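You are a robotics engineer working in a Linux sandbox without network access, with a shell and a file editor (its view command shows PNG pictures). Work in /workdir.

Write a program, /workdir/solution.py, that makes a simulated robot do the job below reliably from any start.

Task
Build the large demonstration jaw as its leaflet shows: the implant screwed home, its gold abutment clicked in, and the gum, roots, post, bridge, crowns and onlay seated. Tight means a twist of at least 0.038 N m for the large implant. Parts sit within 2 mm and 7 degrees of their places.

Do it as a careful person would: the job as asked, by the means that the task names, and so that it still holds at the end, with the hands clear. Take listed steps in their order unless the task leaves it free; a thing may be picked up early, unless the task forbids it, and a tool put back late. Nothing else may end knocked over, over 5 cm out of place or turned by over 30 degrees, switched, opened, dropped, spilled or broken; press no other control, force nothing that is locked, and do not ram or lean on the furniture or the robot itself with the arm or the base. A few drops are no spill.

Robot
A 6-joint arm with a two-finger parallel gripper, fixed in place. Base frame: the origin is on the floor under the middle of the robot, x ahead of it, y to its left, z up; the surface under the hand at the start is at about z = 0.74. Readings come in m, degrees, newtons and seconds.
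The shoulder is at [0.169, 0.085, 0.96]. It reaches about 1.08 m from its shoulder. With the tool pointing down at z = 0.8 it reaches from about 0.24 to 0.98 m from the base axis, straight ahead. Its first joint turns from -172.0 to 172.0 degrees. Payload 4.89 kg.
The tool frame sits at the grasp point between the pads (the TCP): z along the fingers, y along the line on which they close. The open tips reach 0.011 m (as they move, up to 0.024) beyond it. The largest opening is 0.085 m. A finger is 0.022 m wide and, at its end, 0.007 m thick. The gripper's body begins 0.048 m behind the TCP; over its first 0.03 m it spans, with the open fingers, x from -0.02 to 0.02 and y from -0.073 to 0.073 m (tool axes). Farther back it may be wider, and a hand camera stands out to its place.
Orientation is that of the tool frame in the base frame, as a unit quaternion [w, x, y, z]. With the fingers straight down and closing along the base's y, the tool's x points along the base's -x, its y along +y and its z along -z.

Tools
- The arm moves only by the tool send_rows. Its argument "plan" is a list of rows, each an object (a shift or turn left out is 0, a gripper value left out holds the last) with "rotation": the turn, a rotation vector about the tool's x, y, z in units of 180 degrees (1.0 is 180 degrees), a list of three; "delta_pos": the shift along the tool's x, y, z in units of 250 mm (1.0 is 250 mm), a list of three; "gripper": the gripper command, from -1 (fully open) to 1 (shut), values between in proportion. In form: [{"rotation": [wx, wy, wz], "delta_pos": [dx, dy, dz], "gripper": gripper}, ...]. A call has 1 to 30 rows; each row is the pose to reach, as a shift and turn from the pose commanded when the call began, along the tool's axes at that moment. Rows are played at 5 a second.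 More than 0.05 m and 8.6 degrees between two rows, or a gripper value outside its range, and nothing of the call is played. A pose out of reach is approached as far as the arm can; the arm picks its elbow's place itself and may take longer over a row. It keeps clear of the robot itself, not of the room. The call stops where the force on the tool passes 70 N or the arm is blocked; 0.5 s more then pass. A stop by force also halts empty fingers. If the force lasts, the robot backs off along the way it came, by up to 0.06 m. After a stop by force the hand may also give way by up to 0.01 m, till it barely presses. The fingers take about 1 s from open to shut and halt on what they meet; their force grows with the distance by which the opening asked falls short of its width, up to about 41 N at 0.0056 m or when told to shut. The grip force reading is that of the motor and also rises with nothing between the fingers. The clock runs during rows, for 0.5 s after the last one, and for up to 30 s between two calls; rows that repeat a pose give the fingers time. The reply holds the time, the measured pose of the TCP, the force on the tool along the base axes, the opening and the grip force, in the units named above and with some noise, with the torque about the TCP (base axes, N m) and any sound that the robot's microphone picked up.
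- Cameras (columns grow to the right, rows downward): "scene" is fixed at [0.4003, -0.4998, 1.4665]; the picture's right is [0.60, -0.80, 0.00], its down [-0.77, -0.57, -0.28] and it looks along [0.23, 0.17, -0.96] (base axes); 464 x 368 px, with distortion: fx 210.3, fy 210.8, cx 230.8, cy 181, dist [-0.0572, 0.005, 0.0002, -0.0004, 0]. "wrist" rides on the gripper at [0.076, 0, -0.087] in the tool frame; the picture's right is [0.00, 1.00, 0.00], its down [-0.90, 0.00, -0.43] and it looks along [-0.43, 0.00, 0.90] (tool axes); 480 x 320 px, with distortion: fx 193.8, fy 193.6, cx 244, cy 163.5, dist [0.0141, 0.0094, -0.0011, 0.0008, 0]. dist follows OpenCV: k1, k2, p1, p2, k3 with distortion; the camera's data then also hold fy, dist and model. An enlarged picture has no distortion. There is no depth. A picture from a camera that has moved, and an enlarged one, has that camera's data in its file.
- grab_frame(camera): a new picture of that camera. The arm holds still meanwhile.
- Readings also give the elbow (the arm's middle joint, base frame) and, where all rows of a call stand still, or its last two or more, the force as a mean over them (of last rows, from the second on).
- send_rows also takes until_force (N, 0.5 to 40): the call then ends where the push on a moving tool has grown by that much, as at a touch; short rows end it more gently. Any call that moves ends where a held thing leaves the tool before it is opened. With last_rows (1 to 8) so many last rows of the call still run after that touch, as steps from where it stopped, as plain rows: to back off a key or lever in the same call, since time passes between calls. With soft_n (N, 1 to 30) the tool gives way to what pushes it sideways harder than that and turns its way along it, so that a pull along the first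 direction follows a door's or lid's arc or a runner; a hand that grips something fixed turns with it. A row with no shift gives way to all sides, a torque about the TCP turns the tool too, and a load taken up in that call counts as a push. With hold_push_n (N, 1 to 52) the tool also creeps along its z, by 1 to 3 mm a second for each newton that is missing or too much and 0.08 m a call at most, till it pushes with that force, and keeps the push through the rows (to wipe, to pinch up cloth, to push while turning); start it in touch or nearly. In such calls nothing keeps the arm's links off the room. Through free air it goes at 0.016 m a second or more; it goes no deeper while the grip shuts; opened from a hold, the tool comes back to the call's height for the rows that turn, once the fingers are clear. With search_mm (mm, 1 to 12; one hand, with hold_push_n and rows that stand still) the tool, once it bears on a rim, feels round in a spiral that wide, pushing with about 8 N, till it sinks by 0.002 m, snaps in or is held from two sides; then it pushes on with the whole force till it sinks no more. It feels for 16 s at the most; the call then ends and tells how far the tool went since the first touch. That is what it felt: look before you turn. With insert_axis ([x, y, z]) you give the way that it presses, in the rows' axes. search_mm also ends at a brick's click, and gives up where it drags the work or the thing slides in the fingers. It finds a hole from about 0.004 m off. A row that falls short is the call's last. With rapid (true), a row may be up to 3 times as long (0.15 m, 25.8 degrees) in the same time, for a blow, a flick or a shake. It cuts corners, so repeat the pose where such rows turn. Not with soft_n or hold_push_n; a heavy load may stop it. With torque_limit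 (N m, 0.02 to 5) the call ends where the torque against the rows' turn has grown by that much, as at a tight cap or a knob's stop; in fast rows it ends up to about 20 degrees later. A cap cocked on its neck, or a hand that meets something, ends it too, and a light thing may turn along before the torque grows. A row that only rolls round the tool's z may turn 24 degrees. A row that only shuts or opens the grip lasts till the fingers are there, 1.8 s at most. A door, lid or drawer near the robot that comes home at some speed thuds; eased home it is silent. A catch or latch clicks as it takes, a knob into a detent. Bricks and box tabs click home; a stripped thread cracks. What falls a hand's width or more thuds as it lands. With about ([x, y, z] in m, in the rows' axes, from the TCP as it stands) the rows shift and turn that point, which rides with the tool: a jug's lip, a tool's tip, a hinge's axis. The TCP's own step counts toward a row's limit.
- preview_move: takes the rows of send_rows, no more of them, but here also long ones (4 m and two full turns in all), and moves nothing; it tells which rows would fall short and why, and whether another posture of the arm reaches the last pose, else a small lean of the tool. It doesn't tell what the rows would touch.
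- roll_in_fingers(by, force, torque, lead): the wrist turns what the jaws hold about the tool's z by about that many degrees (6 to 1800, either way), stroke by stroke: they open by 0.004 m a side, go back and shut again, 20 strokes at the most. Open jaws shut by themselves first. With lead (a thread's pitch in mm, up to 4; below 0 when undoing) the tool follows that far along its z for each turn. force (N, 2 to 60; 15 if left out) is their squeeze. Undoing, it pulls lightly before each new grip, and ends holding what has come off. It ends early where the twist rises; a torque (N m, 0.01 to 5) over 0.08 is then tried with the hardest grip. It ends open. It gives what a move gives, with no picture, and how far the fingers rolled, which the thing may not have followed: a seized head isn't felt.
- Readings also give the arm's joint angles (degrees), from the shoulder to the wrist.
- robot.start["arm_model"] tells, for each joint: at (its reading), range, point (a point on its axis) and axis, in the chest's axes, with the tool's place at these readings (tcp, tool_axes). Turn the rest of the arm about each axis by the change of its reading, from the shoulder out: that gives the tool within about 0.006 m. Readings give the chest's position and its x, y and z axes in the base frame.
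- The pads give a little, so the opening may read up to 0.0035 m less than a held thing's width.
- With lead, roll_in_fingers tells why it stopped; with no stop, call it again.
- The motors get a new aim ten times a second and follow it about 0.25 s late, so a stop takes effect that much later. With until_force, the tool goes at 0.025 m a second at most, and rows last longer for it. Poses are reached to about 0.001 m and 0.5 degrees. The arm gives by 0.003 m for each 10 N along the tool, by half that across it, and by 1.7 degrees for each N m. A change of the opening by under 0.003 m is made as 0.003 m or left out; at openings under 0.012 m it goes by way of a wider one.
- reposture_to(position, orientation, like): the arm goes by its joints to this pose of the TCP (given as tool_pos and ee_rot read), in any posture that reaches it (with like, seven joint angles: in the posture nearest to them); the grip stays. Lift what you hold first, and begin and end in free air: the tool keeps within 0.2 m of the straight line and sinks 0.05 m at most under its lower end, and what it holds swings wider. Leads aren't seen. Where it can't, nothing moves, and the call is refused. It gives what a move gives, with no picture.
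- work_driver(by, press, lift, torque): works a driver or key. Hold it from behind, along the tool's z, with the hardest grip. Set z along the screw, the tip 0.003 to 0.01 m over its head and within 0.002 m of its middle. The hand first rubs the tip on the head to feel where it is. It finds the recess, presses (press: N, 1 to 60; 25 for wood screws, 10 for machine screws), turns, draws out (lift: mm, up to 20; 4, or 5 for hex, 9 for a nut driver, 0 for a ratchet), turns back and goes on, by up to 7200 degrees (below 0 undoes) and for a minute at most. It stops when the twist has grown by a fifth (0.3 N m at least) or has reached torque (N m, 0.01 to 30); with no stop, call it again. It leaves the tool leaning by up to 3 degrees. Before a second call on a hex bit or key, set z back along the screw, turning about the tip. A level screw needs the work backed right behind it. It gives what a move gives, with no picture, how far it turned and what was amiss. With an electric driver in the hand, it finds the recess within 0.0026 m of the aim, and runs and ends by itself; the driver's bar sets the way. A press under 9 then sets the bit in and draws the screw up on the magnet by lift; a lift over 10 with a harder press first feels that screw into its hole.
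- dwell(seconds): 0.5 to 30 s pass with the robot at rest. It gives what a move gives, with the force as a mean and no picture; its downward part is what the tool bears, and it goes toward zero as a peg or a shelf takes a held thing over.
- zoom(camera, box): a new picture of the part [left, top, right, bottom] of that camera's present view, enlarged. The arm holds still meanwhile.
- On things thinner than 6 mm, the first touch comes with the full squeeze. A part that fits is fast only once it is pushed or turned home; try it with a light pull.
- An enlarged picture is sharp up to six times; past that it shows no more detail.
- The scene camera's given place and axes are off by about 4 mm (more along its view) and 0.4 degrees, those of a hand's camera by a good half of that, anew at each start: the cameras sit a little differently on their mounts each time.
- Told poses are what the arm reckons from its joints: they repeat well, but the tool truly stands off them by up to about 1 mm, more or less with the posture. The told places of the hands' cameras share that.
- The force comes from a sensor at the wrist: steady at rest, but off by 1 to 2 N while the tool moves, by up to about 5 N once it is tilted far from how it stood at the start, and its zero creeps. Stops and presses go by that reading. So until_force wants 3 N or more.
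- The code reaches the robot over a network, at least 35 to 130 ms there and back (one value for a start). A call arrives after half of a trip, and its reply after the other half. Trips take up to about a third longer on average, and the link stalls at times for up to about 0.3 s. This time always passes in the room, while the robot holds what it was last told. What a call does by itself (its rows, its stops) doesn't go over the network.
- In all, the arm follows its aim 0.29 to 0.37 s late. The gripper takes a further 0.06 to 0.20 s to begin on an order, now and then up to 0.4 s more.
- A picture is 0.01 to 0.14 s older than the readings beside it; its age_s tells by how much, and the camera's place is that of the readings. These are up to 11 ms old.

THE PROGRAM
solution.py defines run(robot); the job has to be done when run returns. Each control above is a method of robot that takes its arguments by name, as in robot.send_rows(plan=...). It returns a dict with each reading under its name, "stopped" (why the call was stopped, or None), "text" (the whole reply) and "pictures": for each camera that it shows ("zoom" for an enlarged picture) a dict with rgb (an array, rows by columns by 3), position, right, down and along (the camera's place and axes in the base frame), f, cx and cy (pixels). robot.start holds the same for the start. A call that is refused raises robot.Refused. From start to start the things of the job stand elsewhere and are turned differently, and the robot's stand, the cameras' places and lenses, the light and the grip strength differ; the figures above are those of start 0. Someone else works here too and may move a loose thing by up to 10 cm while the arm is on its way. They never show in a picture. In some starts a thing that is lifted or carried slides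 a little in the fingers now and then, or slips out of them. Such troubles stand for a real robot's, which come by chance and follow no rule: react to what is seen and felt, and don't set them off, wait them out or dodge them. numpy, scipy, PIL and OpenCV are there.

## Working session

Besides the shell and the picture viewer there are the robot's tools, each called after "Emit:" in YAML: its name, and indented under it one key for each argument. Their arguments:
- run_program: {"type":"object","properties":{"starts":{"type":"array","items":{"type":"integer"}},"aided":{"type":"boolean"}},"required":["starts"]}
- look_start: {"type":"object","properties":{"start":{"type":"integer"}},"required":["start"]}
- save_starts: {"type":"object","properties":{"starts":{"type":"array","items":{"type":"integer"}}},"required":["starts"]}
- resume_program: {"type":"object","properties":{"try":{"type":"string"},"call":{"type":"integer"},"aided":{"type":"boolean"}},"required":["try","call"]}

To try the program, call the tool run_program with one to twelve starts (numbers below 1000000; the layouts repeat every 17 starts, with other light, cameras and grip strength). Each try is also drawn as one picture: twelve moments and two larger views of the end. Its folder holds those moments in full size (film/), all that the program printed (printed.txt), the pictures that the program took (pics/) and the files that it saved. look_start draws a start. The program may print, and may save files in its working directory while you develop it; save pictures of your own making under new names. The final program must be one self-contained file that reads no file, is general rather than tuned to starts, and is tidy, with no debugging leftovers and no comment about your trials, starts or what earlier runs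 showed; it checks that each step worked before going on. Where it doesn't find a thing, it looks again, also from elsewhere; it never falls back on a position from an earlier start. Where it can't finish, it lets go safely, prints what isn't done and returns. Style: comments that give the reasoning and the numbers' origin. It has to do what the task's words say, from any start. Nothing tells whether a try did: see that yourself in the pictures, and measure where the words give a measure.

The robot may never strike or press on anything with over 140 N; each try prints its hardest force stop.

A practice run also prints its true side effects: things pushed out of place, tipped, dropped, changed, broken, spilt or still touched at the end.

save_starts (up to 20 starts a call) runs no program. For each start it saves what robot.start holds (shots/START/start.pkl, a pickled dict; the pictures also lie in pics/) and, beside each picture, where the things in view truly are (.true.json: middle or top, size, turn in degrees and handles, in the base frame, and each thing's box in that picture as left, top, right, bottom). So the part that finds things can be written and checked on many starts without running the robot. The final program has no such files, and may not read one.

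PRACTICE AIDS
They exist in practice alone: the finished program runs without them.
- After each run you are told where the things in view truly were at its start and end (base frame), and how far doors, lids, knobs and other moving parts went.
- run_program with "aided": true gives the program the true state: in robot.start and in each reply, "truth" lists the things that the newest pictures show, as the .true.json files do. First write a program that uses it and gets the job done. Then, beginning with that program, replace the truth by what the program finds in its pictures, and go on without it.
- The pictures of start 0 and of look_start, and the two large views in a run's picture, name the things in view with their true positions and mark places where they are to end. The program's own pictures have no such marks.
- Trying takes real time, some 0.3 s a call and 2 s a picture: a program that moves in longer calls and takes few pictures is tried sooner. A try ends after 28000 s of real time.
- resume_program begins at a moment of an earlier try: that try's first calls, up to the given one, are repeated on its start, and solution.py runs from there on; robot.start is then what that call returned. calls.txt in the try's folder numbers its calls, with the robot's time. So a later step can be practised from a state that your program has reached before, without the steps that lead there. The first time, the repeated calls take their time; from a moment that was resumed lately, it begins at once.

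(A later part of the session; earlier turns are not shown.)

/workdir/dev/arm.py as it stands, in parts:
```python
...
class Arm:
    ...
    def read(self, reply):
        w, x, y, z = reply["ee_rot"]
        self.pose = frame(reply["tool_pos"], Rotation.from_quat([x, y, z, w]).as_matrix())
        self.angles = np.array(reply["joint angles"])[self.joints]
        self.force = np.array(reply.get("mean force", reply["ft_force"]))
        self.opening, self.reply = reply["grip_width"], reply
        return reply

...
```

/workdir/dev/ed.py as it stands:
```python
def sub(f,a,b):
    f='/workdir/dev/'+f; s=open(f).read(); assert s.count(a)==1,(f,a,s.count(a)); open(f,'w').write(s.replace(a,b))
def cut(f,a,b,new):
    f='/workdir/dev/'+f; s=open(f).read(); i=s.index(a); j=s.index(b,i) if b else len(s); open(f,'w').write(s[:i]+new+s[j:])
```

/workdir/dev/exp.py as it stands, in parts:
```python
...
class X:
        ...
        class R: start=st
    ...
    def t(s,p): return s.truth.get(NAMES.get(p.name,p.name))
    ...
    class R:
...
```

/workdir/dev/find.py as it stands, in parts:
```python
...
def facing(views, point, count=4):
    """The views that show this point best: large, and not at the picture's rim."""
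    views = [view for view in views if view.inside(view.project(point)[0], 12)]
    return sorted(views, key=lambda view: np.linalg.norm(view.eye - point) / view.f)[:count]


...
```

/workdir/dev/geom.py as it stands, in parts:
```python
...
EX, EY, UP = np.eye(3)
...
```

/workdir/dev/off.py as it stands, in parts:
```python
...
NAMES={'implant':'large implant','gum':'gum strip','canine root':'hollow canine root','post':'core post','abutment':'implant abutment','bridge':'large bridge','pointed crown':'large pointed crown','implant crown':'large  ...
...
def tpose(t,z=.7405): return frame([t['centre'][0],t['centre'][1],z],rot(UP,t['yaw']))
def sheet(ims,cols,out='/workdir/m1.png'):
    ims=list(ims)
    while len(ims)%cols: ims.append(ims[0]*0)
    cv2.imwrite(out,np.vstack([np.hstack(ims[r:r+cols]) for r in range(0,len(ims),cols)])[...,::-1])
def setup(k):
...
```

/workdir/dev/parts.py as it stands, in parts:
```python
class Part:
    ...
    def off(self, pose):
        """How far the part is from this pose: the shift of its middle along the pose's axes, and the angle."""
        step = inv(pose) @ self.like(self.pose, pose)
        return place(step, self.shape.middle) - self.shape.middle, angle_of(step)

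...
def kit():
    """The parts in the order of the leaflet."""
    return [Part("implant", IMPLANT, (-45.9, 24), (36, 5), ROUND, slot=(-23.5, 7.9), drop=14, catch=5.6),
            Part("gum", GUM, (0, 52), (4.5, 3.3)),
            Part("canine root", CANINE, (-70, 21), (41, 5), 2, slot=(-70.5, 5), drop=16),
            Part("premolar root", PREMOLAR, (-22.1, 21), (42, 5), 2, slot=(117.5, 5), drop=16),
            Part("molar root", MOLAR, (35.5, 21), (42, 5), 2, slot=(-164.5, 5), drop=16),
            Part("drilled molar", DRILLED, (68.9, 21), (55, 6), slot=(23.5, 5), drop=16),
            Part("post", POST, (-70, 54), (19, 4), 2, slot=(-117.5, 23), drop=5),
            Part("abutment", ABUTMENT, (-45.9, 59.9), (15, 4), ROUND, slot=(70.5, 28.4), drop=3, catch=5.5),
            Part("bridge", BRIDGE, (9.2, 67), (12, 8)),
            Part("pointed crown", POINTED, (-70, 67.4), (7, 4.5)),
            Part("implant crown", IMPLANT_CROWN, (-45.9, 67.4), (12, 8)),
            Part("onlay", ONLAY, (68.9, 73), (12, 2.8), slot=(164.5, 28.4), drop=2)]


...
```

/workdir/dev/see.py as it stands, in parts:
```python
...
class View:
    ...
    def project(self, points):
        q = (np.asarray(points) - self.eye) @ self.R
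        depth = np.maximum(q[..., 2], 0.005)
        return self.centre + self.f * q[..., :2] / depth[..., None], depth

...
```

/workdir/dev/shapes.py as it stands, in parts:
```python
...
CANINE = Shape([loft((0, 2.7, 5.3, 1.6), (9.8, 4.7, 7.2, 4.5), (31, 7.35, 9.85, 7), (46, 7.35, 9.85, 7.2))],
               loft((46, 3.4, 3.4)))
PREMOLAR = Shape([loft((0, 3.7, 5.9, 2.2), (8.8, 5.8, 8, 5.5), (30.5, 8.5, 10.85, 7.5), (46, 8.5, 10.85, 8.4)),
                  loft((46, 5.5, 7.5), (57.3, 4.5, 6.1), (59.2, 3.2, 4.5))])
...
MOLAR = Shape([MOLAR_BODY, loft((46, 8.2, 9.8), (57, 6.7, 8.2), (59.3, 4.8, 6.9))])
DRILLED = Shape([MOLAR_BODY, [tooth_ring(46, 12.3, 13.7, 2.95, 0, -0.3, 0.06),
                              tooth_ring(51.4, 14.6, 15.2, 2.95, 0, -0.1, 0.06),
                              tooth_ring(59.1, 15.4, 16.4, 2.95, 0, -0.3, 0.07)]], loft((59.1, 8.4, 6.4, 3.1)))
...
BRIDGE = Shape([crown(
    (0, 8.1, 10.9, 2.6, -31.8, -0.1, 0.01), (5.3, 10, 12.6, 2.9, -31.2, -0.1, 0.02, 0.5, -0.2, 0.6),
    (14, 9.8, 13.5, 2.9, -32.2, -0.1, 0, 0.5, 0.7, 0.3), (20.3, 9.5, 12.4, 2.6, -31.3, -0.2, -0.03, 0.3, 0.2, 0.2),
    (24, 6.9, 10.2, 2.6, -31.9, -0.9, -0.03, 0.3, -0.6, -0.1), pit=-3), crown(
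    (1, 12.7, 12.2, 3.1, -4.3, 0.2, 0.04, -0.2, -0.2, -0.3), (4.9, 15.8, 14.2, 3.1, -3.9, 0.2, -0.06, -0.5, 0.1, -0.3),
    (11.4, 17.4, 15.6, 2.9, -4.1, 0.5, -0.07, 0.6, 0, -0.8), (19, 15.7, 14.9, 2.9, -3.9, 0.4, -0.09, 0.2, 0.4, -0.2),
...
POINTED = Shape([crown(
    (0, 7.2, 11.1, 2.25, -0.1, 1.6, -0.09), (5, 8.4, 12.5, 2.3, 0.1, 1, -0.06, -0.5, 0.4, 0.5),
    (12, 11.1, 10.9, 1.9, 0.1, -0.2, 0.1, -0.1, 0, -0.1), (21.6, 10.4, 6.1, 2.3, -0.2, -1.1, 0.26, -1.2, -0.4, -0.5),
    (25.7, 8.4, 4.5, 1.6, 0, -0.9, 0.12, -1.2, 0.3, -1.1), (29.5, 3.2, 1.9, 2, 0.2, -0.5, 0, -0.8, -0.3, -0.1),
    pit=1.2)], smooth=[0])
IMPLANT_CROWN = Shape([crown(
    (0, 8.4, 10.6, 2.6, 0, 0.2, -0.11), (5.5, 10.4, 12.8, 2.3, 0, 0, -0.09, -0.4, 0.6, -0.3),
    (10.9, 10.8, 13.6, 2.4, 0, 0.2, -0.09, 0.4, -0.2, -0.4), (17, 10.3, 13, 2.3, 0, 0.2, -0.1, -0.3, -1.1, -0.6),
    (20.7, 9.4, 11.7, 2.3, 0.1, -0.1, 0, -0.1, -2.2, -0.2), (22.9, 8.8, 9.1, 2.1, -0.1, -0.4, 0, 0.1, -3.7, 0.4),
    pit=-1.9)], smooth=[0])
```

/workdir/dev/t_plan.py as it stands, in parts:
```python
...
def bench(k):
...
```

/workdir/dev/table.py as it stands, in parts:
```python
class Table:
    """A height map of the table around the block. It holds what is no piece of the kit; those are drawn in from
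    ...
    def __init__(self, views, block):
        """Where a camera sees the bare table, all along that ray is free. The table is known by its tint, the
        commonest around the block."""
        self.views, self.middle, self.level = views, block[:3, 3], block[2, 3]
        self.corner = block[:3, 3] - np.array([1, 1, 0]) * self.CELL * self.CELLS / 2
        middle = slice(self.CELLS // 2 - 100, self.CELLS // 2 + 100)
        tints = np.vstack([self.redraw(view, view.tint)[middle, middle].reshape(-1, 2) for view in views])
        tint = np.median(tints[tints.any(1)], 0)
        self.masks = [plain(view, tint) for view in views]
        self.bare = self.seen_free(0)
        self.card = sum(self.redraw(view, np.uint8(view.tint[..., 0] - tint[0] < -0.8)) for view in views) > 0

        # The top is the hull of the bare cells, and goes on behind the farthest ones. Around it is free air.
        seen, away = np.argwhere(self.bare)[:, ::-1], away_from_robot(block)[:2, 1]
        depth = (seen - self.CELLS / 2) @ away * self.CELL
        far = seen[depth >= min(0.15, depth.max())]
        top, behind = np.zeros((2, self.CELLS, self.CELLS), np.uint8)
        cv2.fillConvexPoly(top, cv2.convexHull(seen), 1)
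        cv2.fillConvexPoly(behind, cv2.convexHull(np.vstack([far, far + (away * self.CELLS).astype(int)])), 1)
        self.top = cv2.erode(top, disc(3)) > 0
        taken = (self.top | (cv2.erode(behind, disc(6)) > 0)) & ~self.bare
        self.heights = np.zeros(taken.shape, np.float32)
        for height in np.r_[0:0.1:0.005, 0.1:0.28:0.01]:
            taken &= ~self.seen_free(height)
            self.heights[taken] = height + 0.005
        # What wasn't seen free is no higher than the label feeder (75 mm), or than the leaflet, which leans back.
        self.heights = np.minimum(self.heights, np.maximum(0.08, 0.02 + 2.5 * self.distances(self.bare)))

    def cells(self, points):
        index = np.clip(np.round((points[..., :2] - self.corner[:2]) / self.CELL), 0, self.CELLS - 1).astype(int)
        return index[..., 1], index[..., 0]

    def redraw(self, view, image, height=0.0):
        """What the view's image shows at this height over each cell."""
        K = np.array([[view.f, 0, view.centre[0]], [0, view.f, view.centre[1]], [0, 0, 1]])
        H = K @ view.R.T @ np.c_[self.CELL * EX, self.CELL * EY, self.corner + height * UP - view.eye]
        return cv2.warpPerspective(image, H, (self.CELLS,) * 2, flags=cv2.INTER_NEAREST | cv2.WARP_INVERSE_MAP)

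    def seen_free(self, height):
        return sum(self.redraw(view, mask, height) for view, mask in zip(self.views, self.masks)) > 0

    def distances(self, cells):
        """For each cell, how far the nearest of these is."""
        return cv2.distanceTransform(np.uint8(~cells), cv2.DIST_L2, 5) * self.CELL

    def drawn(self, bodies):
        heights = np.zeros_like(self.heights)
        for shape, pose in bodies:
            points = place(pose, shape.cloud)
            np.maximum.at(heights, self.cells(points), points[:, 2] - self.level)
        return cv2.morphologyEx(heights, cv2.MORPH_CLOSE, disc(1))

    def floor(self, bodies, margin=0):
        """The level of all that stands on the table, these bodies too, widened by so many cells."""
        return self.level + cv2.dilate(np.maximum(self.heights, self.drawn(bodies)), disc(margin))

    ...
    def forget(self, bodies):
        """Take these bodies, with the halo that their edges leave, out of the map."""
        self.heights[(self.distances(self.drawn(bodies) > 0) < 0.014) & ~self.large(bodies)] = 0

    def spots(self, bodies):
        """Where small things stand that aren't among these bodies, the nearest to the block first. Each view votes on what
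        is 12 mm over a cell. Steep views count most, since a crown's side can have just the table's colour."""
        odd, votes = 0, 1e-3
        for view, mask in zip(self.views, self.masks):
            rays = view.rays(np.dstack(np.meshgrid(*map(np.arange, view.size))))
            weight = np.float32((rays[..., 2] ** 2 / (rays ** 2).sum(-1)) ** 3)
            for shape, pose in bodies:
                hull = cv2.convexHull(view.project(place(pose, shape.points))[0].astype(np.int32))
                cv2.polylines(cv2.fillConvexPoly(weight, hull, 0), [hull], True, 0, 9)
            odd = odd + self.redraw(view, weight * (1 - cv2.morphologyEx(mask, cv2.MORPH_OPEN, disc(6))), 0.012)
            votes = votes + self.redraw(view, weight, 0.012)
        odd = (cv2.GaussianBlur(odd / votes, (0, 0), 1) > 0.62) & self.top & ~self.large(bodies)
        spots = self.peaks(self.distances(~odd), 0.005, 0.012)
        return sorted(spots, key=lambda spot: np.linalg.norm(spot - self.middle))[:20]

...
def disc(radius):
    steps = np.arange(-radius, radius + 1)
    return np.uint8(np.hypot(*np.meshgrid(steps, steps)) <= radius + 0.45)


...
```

View /workdir/m1.png

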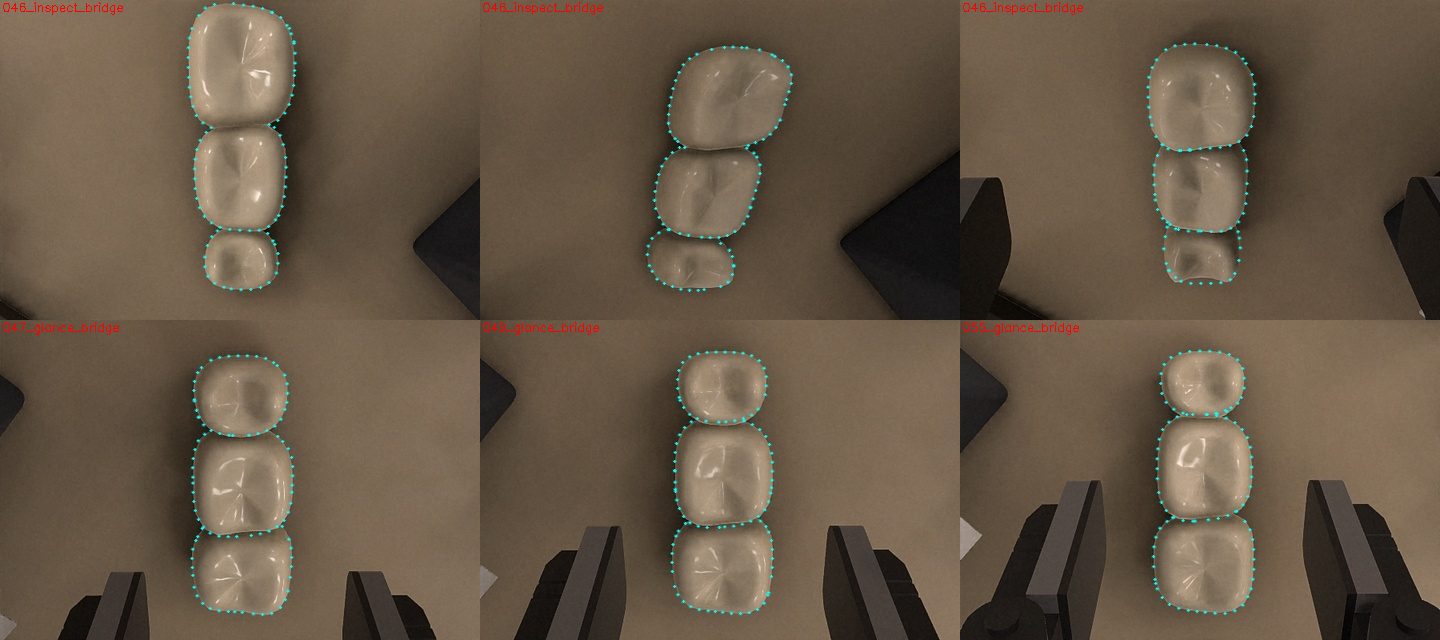

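View /workdir/runs/025_start7/film.png

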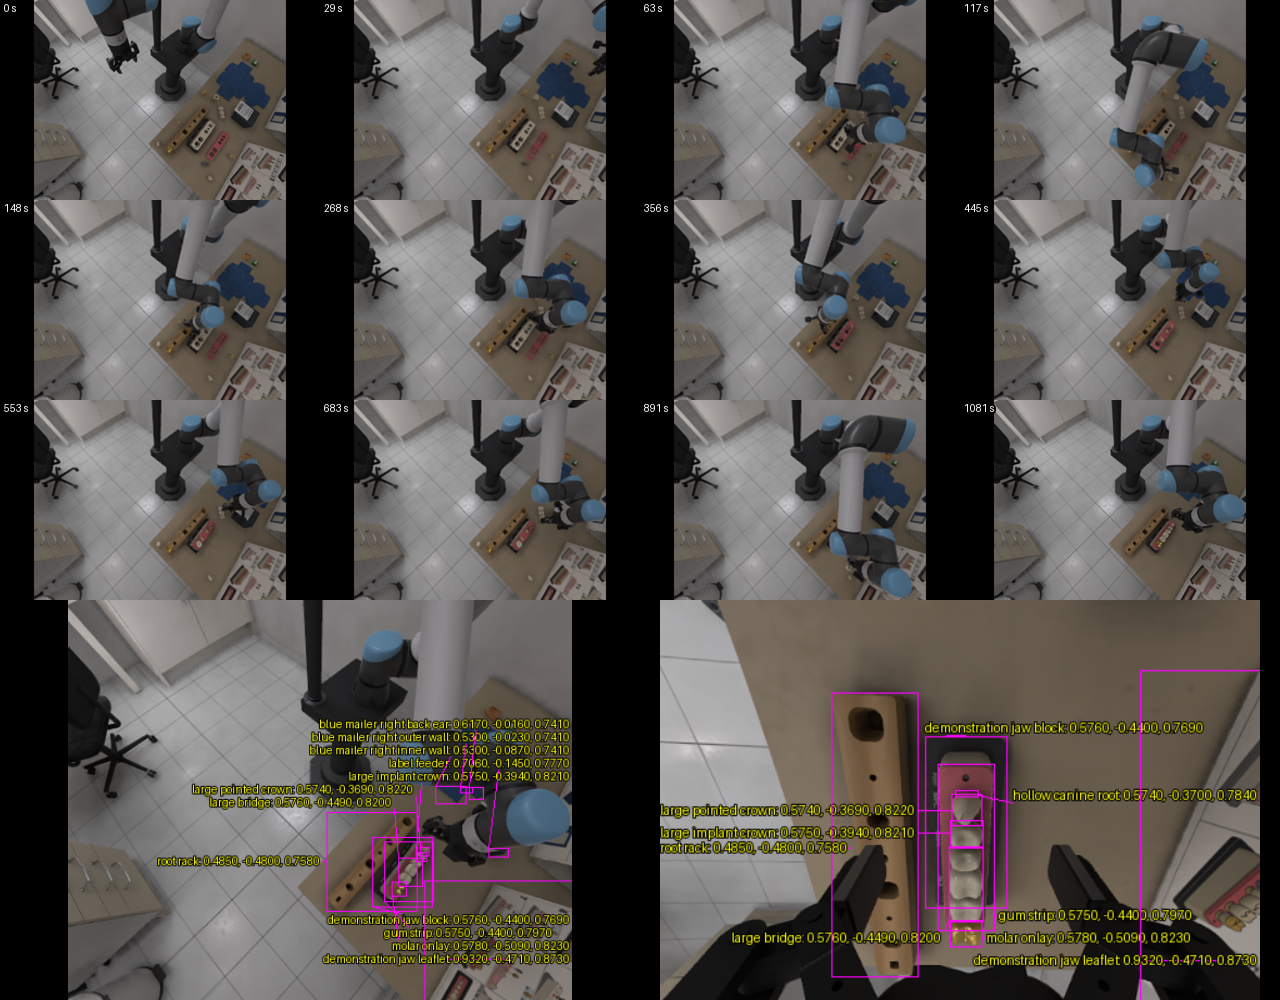

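```bash
cd /workdir/dev; cat off.py; cat t_plan.py | head -30
```

```text
import pickle,sys,time
for f in ('head','geom','shapes','see','find','arm','parts','table','bench','plan','job'): exec(open(f'/workdir/dev/{f}.py').read())
np.set_printoptions(precision=2,suppress=True,linewidth=200)
NAMES={'implant':'large implant','gum':'gum strip','canine root':'hollow canine root','post':'core post','abutment':'implant abutment','bridge':'large bridge','pointed crown':'large pointed crown','implant crown':'large implant crown','onlay':'molar onlay','block':'demonstration jaw block','rack':'root rack'}
def survey(k):
    L=pickle.load(open(f'/workdir/data/survey{k}.pkl','rb'))
    if k<17: return [View(p) for p,_ in L['views']],L['truth'],View(L['scene'])
    V=[View(p,told,np.eye(4),[(hand_shape(round(o/MM)),tool)]) for p,told,tool,o in L['views']]
    global CAL; CAL=V[L['n']:]
    return V[:L['n']],L['truth'],View(L['scene'])
def tpose(t,z=.7405): return frame([t['centre'][0],t['centre'][1],z],rot(UP,t['yaw']))
def sheet(ims,cols,out='/workdir/m1.png'):
    ims=list(ims)
    while len(ims)%cols: ims.append(ims[0]*0)
    cv2.imwrite(out,np.vstack([np.hstack(ims[r:r+cols]) for r in range(0,len(ims),cols)])[...,::-1])
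def setup(k):
    V,T,S=survey(k); B=tpose(T[NAMES['block']])
    if k>=17:
        W=facing(V,B[:3,3]+UP*.03)+CAL; B=fit(BLOCK,B,W,(),(10,10,8,.01,.01,10),(6,4,3),count=300); B[2,3]=.7405; B,mount=fit(BLOCK,B,W,(),LEVEL,(6,4)+REACHES,mount=np.eye(4),count=300)
        print('  cal',(B[:2,3]-T[NAMES['block']]['centre'][:2])*1000,mount[:3,3]*1000,'%.2f'%angle_of(mount),['%.2f'%support(BLOCK,B,[v]) for v in W])
        for v in V: v.set_mount(mount)
    bodies=[(BLOCK,B)]+[(s,fit(s,tpose(T[NAMES[n]],B[2,3]),V,spread=LEVEL)) for s,n in ((RACK,'rack'),(GUM,'gum'))]
    return V,T,B,bodies

def overlay(shape,pose,v,others=(),size=110,out=220):
    c=v.project(place(pose,shape.middle))[0]; k=out/size
    im=cv2.warpAffine(np.uint8(np.clip(v.rgb*1.4,0,255)),np.array([[k,0,out/2-k*c[0]],[0,k,out/2-k*c[1]]]),(out,out),flags=cv2.INTER_CUBIC)
    for u in outline(shape,pose,v,others,70)[1]: cv2.circle(im,tuple((((u-c)*k+out/2)*8).astype(int)),7,(0,255,255),-1,cv2.LINE_AA,3)
    return im
exec(open('/workdir/dev/off.py').read())
def bench(k):
    class R: start=pickle.load(open(f'/workdir/shots/{k%17}/start.pkl','rb'))
    b=Bench(R); V,T,B,bodies=setup(k); b.table=Table(V,B); t0=time.time()
    ok=[b.locate(bar,V,B[:3,3]) for bar in (b.block,b.rack,b.gum)]
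    b.find_parts(V); b.table.forget(b.bodies())
    out=[]
    for p in [b.block,b.rack]+b.parts:
        t=T.get(NAMES.get(p.name,p.name))
        if p.pose is None: out.append(p.name+' MISSING')
        elif t:
            d=np.linalg.norm((p.middle-t['centre'])[:2])*1000
            if d>6: out.append(p.name+' off %.0f'%d)
    print('start',k,'%.0fs'%(time.time()-t0),out)
    return b,T
if __name__=='__main__':
  for k in map(int,sys.argv[1:]):
    b,T=bench(k); pickle.dump({p.name:p.pose for p in [b.block,b.rack]+b.parts},open(f'/tmp/poses{k}.pkl','wb'))
    for p in b.parts:
        if p.pose is None: continue
        s=''; t0=time.time()
        for i in range(4):
            m=next_move(b,p)
            if not m: s+=' NOPLAN'; break
            g,target,rise,final=m; A,Z=p.pose@g.tool,target@g.tool
            s+=' [lean %.0f>%.0f w%.0f o%.0f r%.0f %s]'%(angle_between(A[:3,2],-UP),angle_between(Z[:3,2],-UP),g.width*1000,g.opening*1000,rise*1000,'seat' if final else np.round(place(inv(b.block.pose),target[:3,3])*1000))
            p.pose=target
            if final: break
        if i or 'NOPL' in s or time.time()-t0>2: print('   ',p.name,s,'%.1fs'%(time.time()-t0))
```

```bash
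cd /workdir/dev; export OMP_NUM_THREADS=1 OPENBLAS_NUM_THREADS=1; cat > /tmp/t1.py <<'E'
exec(open('/workdir/dev/off.py').read())
ims=[]
for k in (7,24,3,20):
    V,T,B,bodies=setup(k); t=Table(V,B)
    f=T.get('label feeder'); print(k,f and (f['centre'],f['size'],f['yaw']))
    r,c=t.cells(np.array(f['centre']))
    h=t.heights[r-60:r+60,c-60:c+60]
    im=cv2.applyColorMap(np.uint8(np.clip(h/0.1,0,1)*255),cv2.COLORMAP_JET)[...,::-1]
    ims.append(cv2.resize(im,(360,360),interpolation=cv2.INTER_NEAREST))
    v=facing(V,np.array(f['centre']))
    v=min(v,key=lambda v:np.linalg.norm(v.project(np.array(f['centre']))[0]-v.size/2))
    i=V.index(v)
    ims.append(cv2.resize(np.uint8(np.clip(v.rgb*1.5,0,255)),(540,360))[:,90:450]); 
    ims.append(cv2.resize(np.dstack([np.uint8(t.masks[i]*255)]*3),(540,360))[:,90:450])
sheet(ims,3)
E
python3 /tmp/t1.py
```

```text
7 ([0.706, -0.145, 0.777], [0.12, 0.118, 0.075], -90.0)
  cal [-0.19 -0.06] [-0.45 -1.32 -3.75] 0.22 ['0.55', '0.59', '0.68', '0.64', '0.61', '0.62', '0.68']
24 ([0.706, -0.145, 0.777], [0.12, 0.118, 0.075], -90.0)
3 ([0.606, -0.195, 0.777], [0.12, 0.118, 0.075], -90.0)
  cal [-0.54 -0.32] [ 0.29  1.18 -5.63] 0.41 ['0.70', '0.70', '0.75', '0.77', '0.77', '0.65', '0.81']
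20 ([0.606, -0.195, 0.777], [0.12, 0.118, 0.075], -90.0)
```

View /workdir/m1.png

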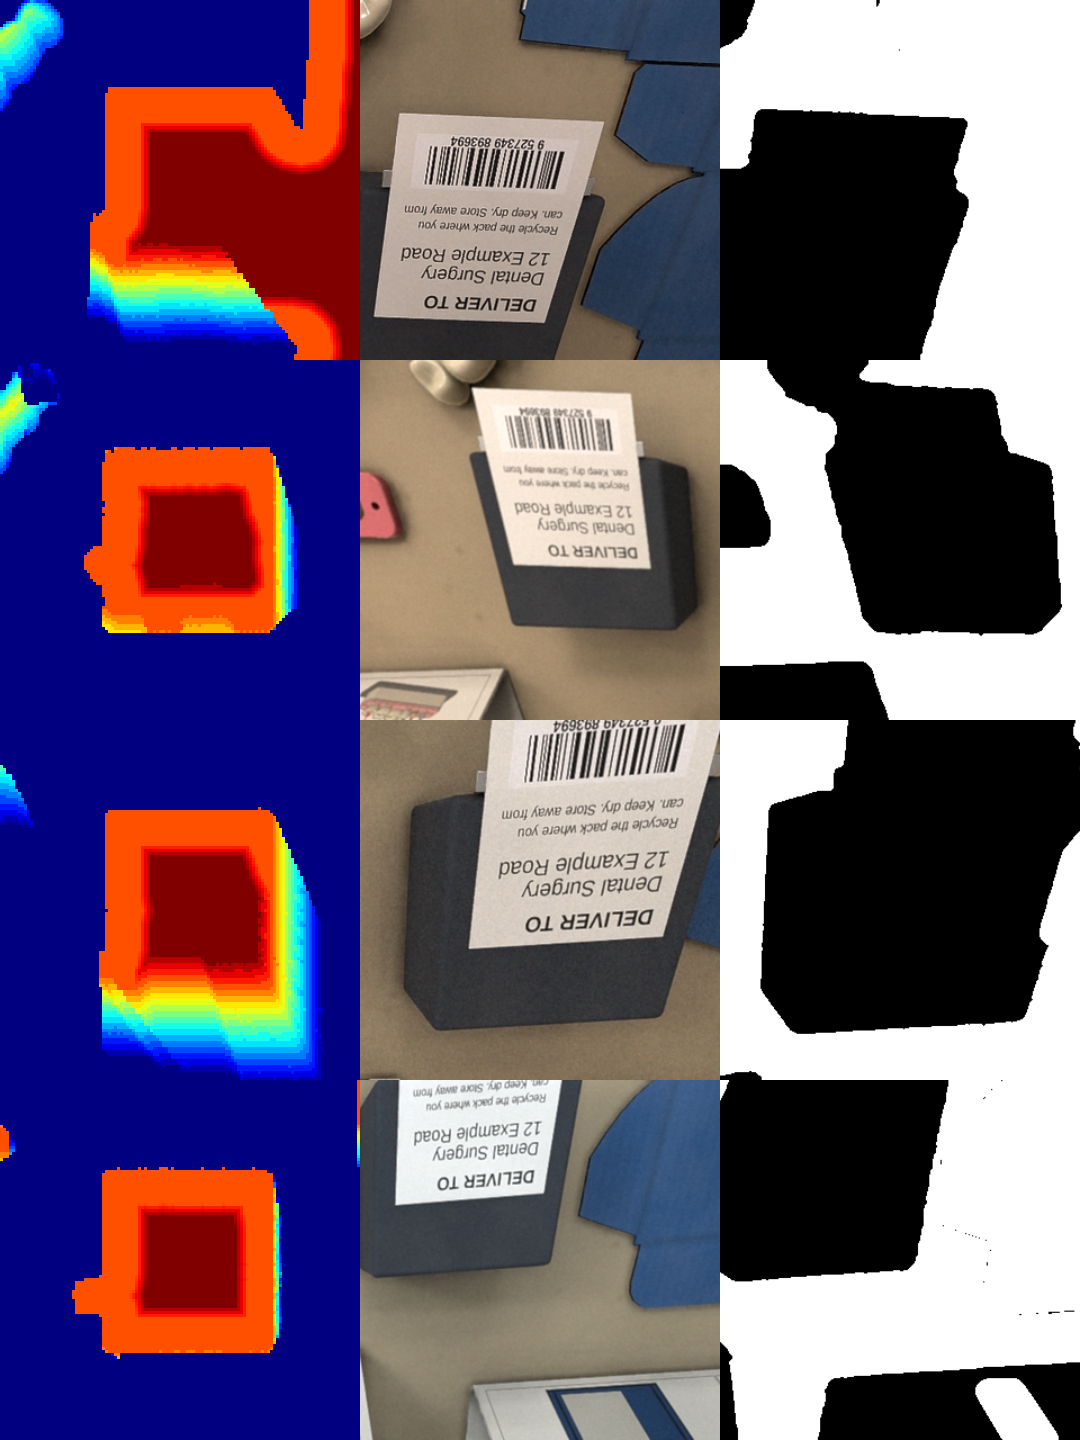

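```bash
cd /workdir/dev; export OMP_NUM_THREADS=1 OPENBLAS_NUM_THREADS=1; python3 - <<'E'
from ed import *
sub('table.py','''        """Take these bodies, with the halo that their edges leave, out of the map."""
        self.heights[(self.distances(self.drawn(bodies) > 0) < 0.014) & ~self.large(bodies)] = 0
''','''        """Take these bodies, with the halo that their edges leave, out of the map. What is large stays, with all that
        juts out from it at the height of the feeder's label, though the table is seen under that."""
        large = self.large(bodies)
        self.heights[(self.distances(self.drawn(bodies) > 0) < 0.014) & ~large] = 0
        jutting = self.top & (self.distances(large) < 0.05) & ~self.seen_free(0.075)
        self.heights[jutting] = np.maximum(self.heights[jutting], 0.08)
''')
E
cat > /tmp/t1.py <<'E'
exec(open('/workdir/dev/t_plan.py').read().split("if __name__")[0])
import multiprocessing as mp
def one(k):
    b,T=bench(k); t=b.table
    h=t.floor(b.bodies())-t.level
    h=h[130:490,130:490]
    im=cv2.applyColorMap(np.uint8(np.clip(h/0.1,0,1)*255),cv2.COLORMAP_JET)[...,::-1].copy()
    cv2.putText(im,str(k),(5,20),0,.6,(255,255,255))
    return im
with mp.Pool(4) as p: ims=p.map(one,range(17,26))
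sheet(ims,3)
E
nproc; time python3 /tmp/t1.py
```

```text
1
  cal [-0.54 -0.32] [ 0.29  1.18 -5.63] 0.41 ['0.70', '0.70', '0.75', '0.77', '0.77', '0.65', '0.81']
start 20 62s []
  cal [ 0.73 -0.3 ] [ 0.14  0.92 -0.96] 0.22 ['0.70', '0.68', '0.72', '0.75', '0.73', '0.70', '0.77']
start 22 61s []
  cal [0.33 0.34] [ 0.12  0.63 -3.5 ] 0.24 ['0.71', '0.68', '0.77', '0.78', '0.78', '0.69', '0.80']
start 17 67s []
  cal [-0.1   0.36] [1.16 0.4  0.54] 0.20 ['0.59', '0.51', '0.63', '0.61', '0.59', '0.50', '0.63']
start 23 133s []
  cal [ 0.77 -0.85] [-2.76 -0.49 -2.71] 0.26 ['0.71', '0.73', '0.77', '0.83', '0.78', '0.67', '0.84']
start 18 58s []
  cal [0.23 0.2 ] [-0.62  1.91 -1.22] 0.27 ['0.69', '0.70', '0.74', '0.78', '0.75', '0.67', '0.80']
start 21 60s []
  cal [-0.81 -0.22] [ 1.21  1.92 -5.9 ] 0.40 ['0.66', '0.60', '0.71', '0.71', '0.68', '0.62', '0.78']
start 25 49s []
  cal [ 0.67 -0.42] [ 1.96 -1.82  2.84] 0.24 ['0.64', '0.70', '0.71', '0.75', '0.73', '0.69', '0.76']
start 19 101s []
  cal [-0.19 -0.06] [-0.45 -1.32 -3.75] 0.22 ['0.55', '0.59', '0.68', '0.64', '0.61', '0.62', '0.68']
start 24 75s []
real	3m29.973s
user	6m31.206s
sys	0m1.020s
```

View /workdir/m1.png

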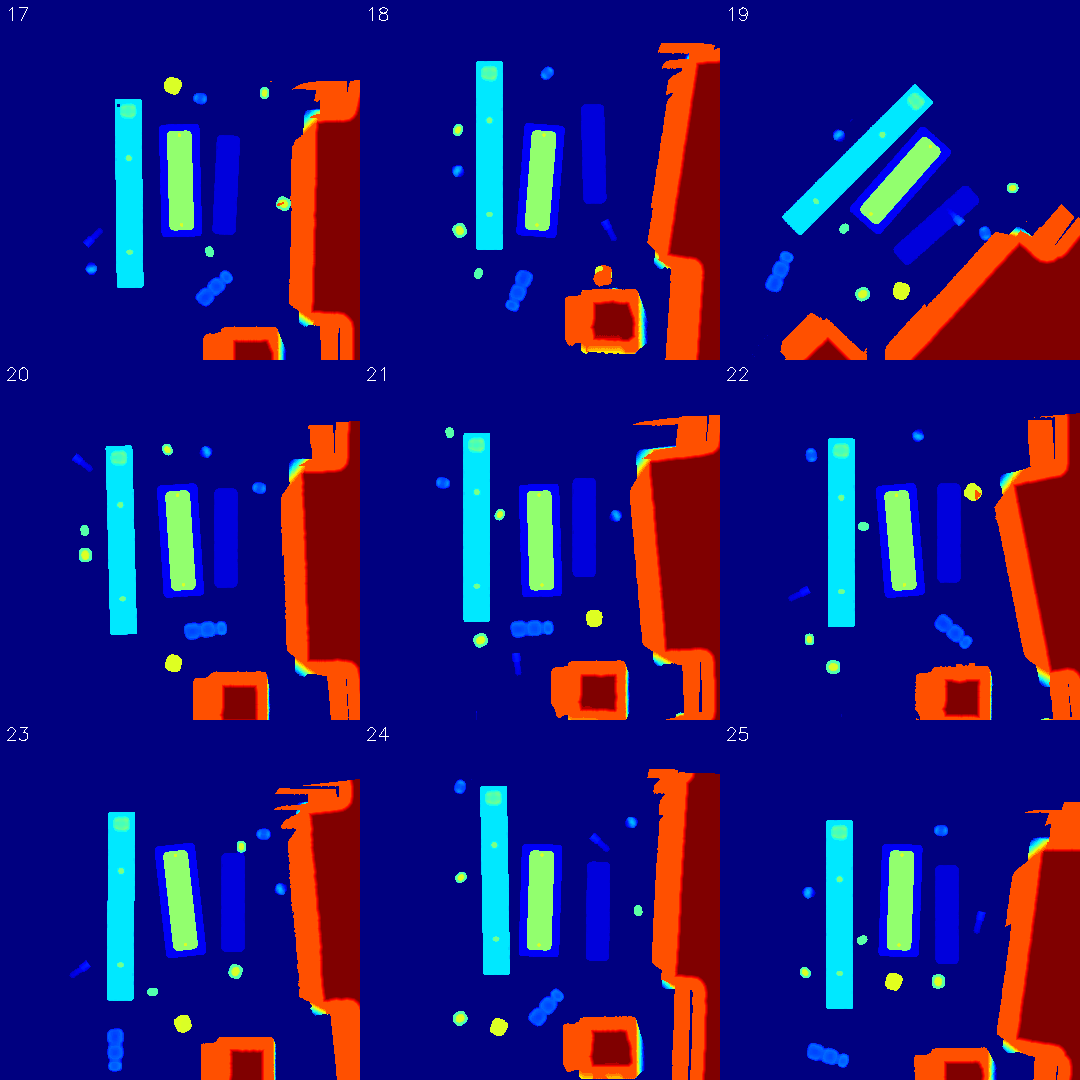

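```bash
cd /workdir/dev; export OMP_NUM_THREADS=1 OPENBLAS_NUM_THREADS=1; python3 - <<'E'
from ed import *
cut('table.py','''        """Take these bodies, with the halo''','''    def spots(''','''        """Take these bodies, with the halo that their edges leave, out of the map. What is large stays, and with it the
        feeder's label: at 75 mm, that juts out over bare table by more than the 20 mm that may be hidden by a wall."""
        large, aloft = self.large(bodies), self.top & ~self.seen_free(0.075)
        self.heights[(self.distances(self.drawn(bodies) > 0) < 0.014) & ~large] = 0
        jutting = aloft & (self.distances(large) < 0.05) & (self.distances(~self.bare) > 0.02)
        self.heights[aloft & (self.distances(jutting) < 0.025) & (self.heights < 0.08)] = 0.08

''')
E
cat > /tmp/t1.py <<'E'
exec(open('/workdir/dev/off.py').read())
ims=[]
for k in range(17,26):
    V,T,B,bodies=setup(k); t=Table(V,B)
    S={'canine root':CANINE,'premolar root':PREMOLAR,'molar root':MOLAR,'drilled molar':DRILLED,'bridge':BRIDGE,'pointed crown':POINTED,'implant crown':IMPLANT_CROWN}
    for n,s in S.items():
        tt=T.get(NAMES.get(n,n))
        if tt: bodies.append((s,tpose(tt)))
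    h0=t.heights.copy(); t.forget(bodies); new=(t.heights>h0)
    h=t.floor(bodies)-t.level
    im=cv2.applyColorMap(np.uint8(np.clip(h/0.1,0,1)*255),cv2.COLORMAP_JET)[...,::-1].copy(); im[new]=255
    im=im[130:490,130:490].copy()
    cv2.putText(im,str(k),(5,20),0,.6,(255,255,255)); ims.append(im)
sheet(ims,3)
E
time python3 /tmp/t1.py >/dev/null
```

```text
real	0m13.907s
user	0m19.502s
sys	0m0.963s
```

View /workdir/m1.png

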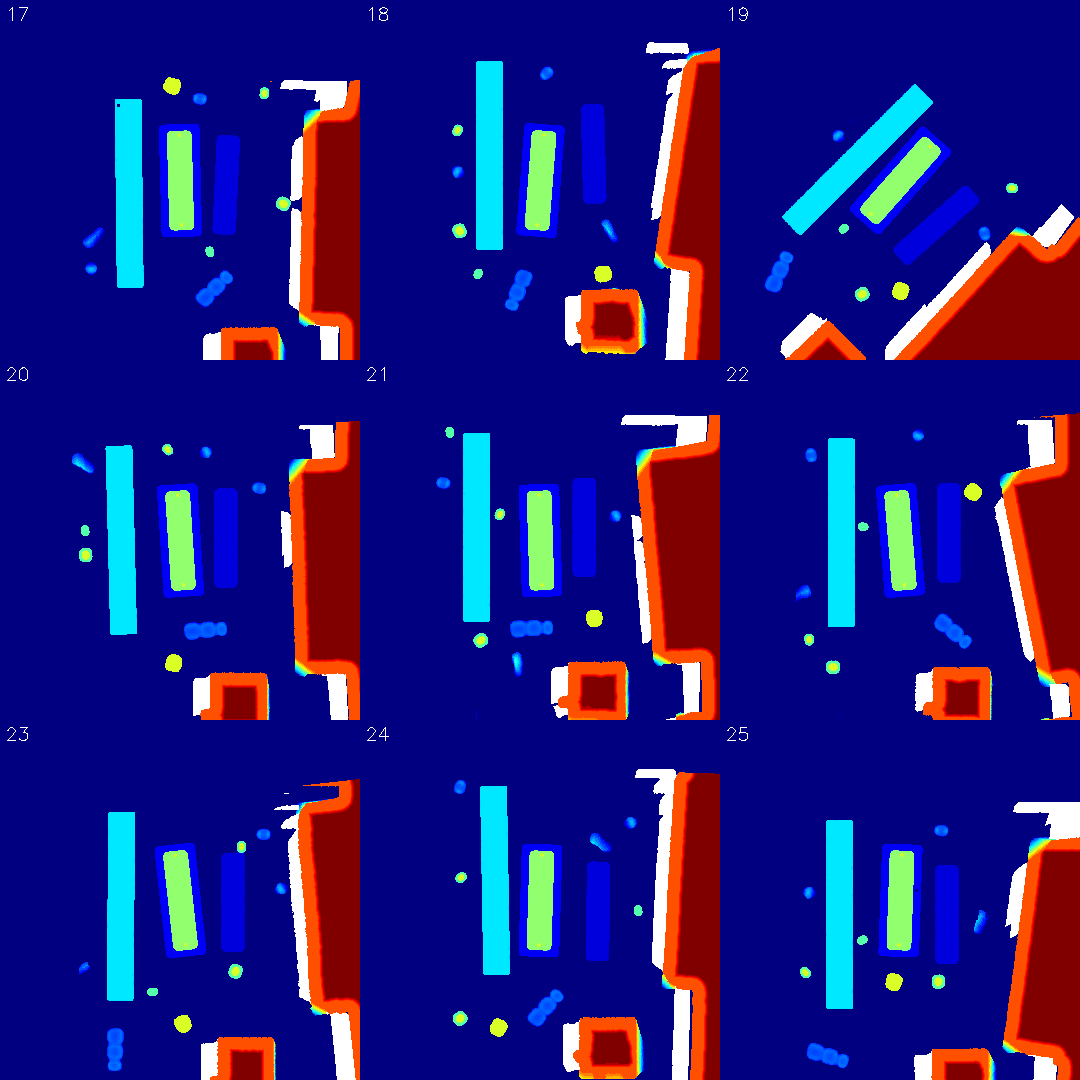

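```bash
cd /workdir/dev; export OMP_NUM_THREADS=1 OPENBLAS_NUM_THREADS=1; python3 - <<'E'
from ed import *
cut('table.py','''        """Take these bodies, with the halo''','''    def spots(''','''        """Take these bodies, with the halo that their edges leave, out of the map."""
        self.heights[(self.distances(self.drawn(bodies) > 0) < 0.014) & ~self.large(bodies)] = 0

''')
sub('table.py','''0.02 + 2.5 * self.distances(self.bare)))
''','''0.02 + 2.5 * self.distances(self.bare)))
        # The feeder's label juts out over bare table at that height. It shows by hiding the table from all sides.
        sure = cv2.erode(np.uint8(self.bare), disc(2))
        hiding = sum(self.redraw(view, cv2.warpPerspective(sure, self.to_pixels(view), tuple(view.size)), 0.075)
                     for view in views)
        jutting = np.uint8(self.bare & (hiding > 0) & ~self.seen_free(0.075))
        self.heights[cv2.dilate(cv2.erode(jutting, disc(4)), disc(6)) > 0] = 0.08
''')
cut('table.py','''    def redraw(''','''    def seen_free''','''    def to_pixels(self, view, height=0.0):
        """The homography from the cells, at this height, into the view."""
        K = np.array([[view.f, 0, view.centre[0]], [0, view.f, view.centre[1]], [0, 0, 1]])
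        return K @ view.R.T @ np.c_[self.CELL * EX, self.CELL * EY, self.corner + height * UP - view.eye]

    def redraw(self, view, image, height=0.0):
        """What the view's image shows at this height over each cell."""
        return cv2.warpPerspective(image, self.to_pixels(view, height), (self.CELLS,) * 2,
                                   flags=cv2.INTER_NEAREST | cv2.WARP_INVERSE_MAP)

''')
E
sed -i 's/h0=t.heights.copy(); t.forget(bodies); new=(t.heights>h0)/t.forget(bodies); new=t.bare\&(t.heights>0)/' /tmp/t1.py; time python3 /tmp/t1.py >/dev/null
```

```text
real	0m15.260s
user	0m21.259s
sys	0m0.815s
```

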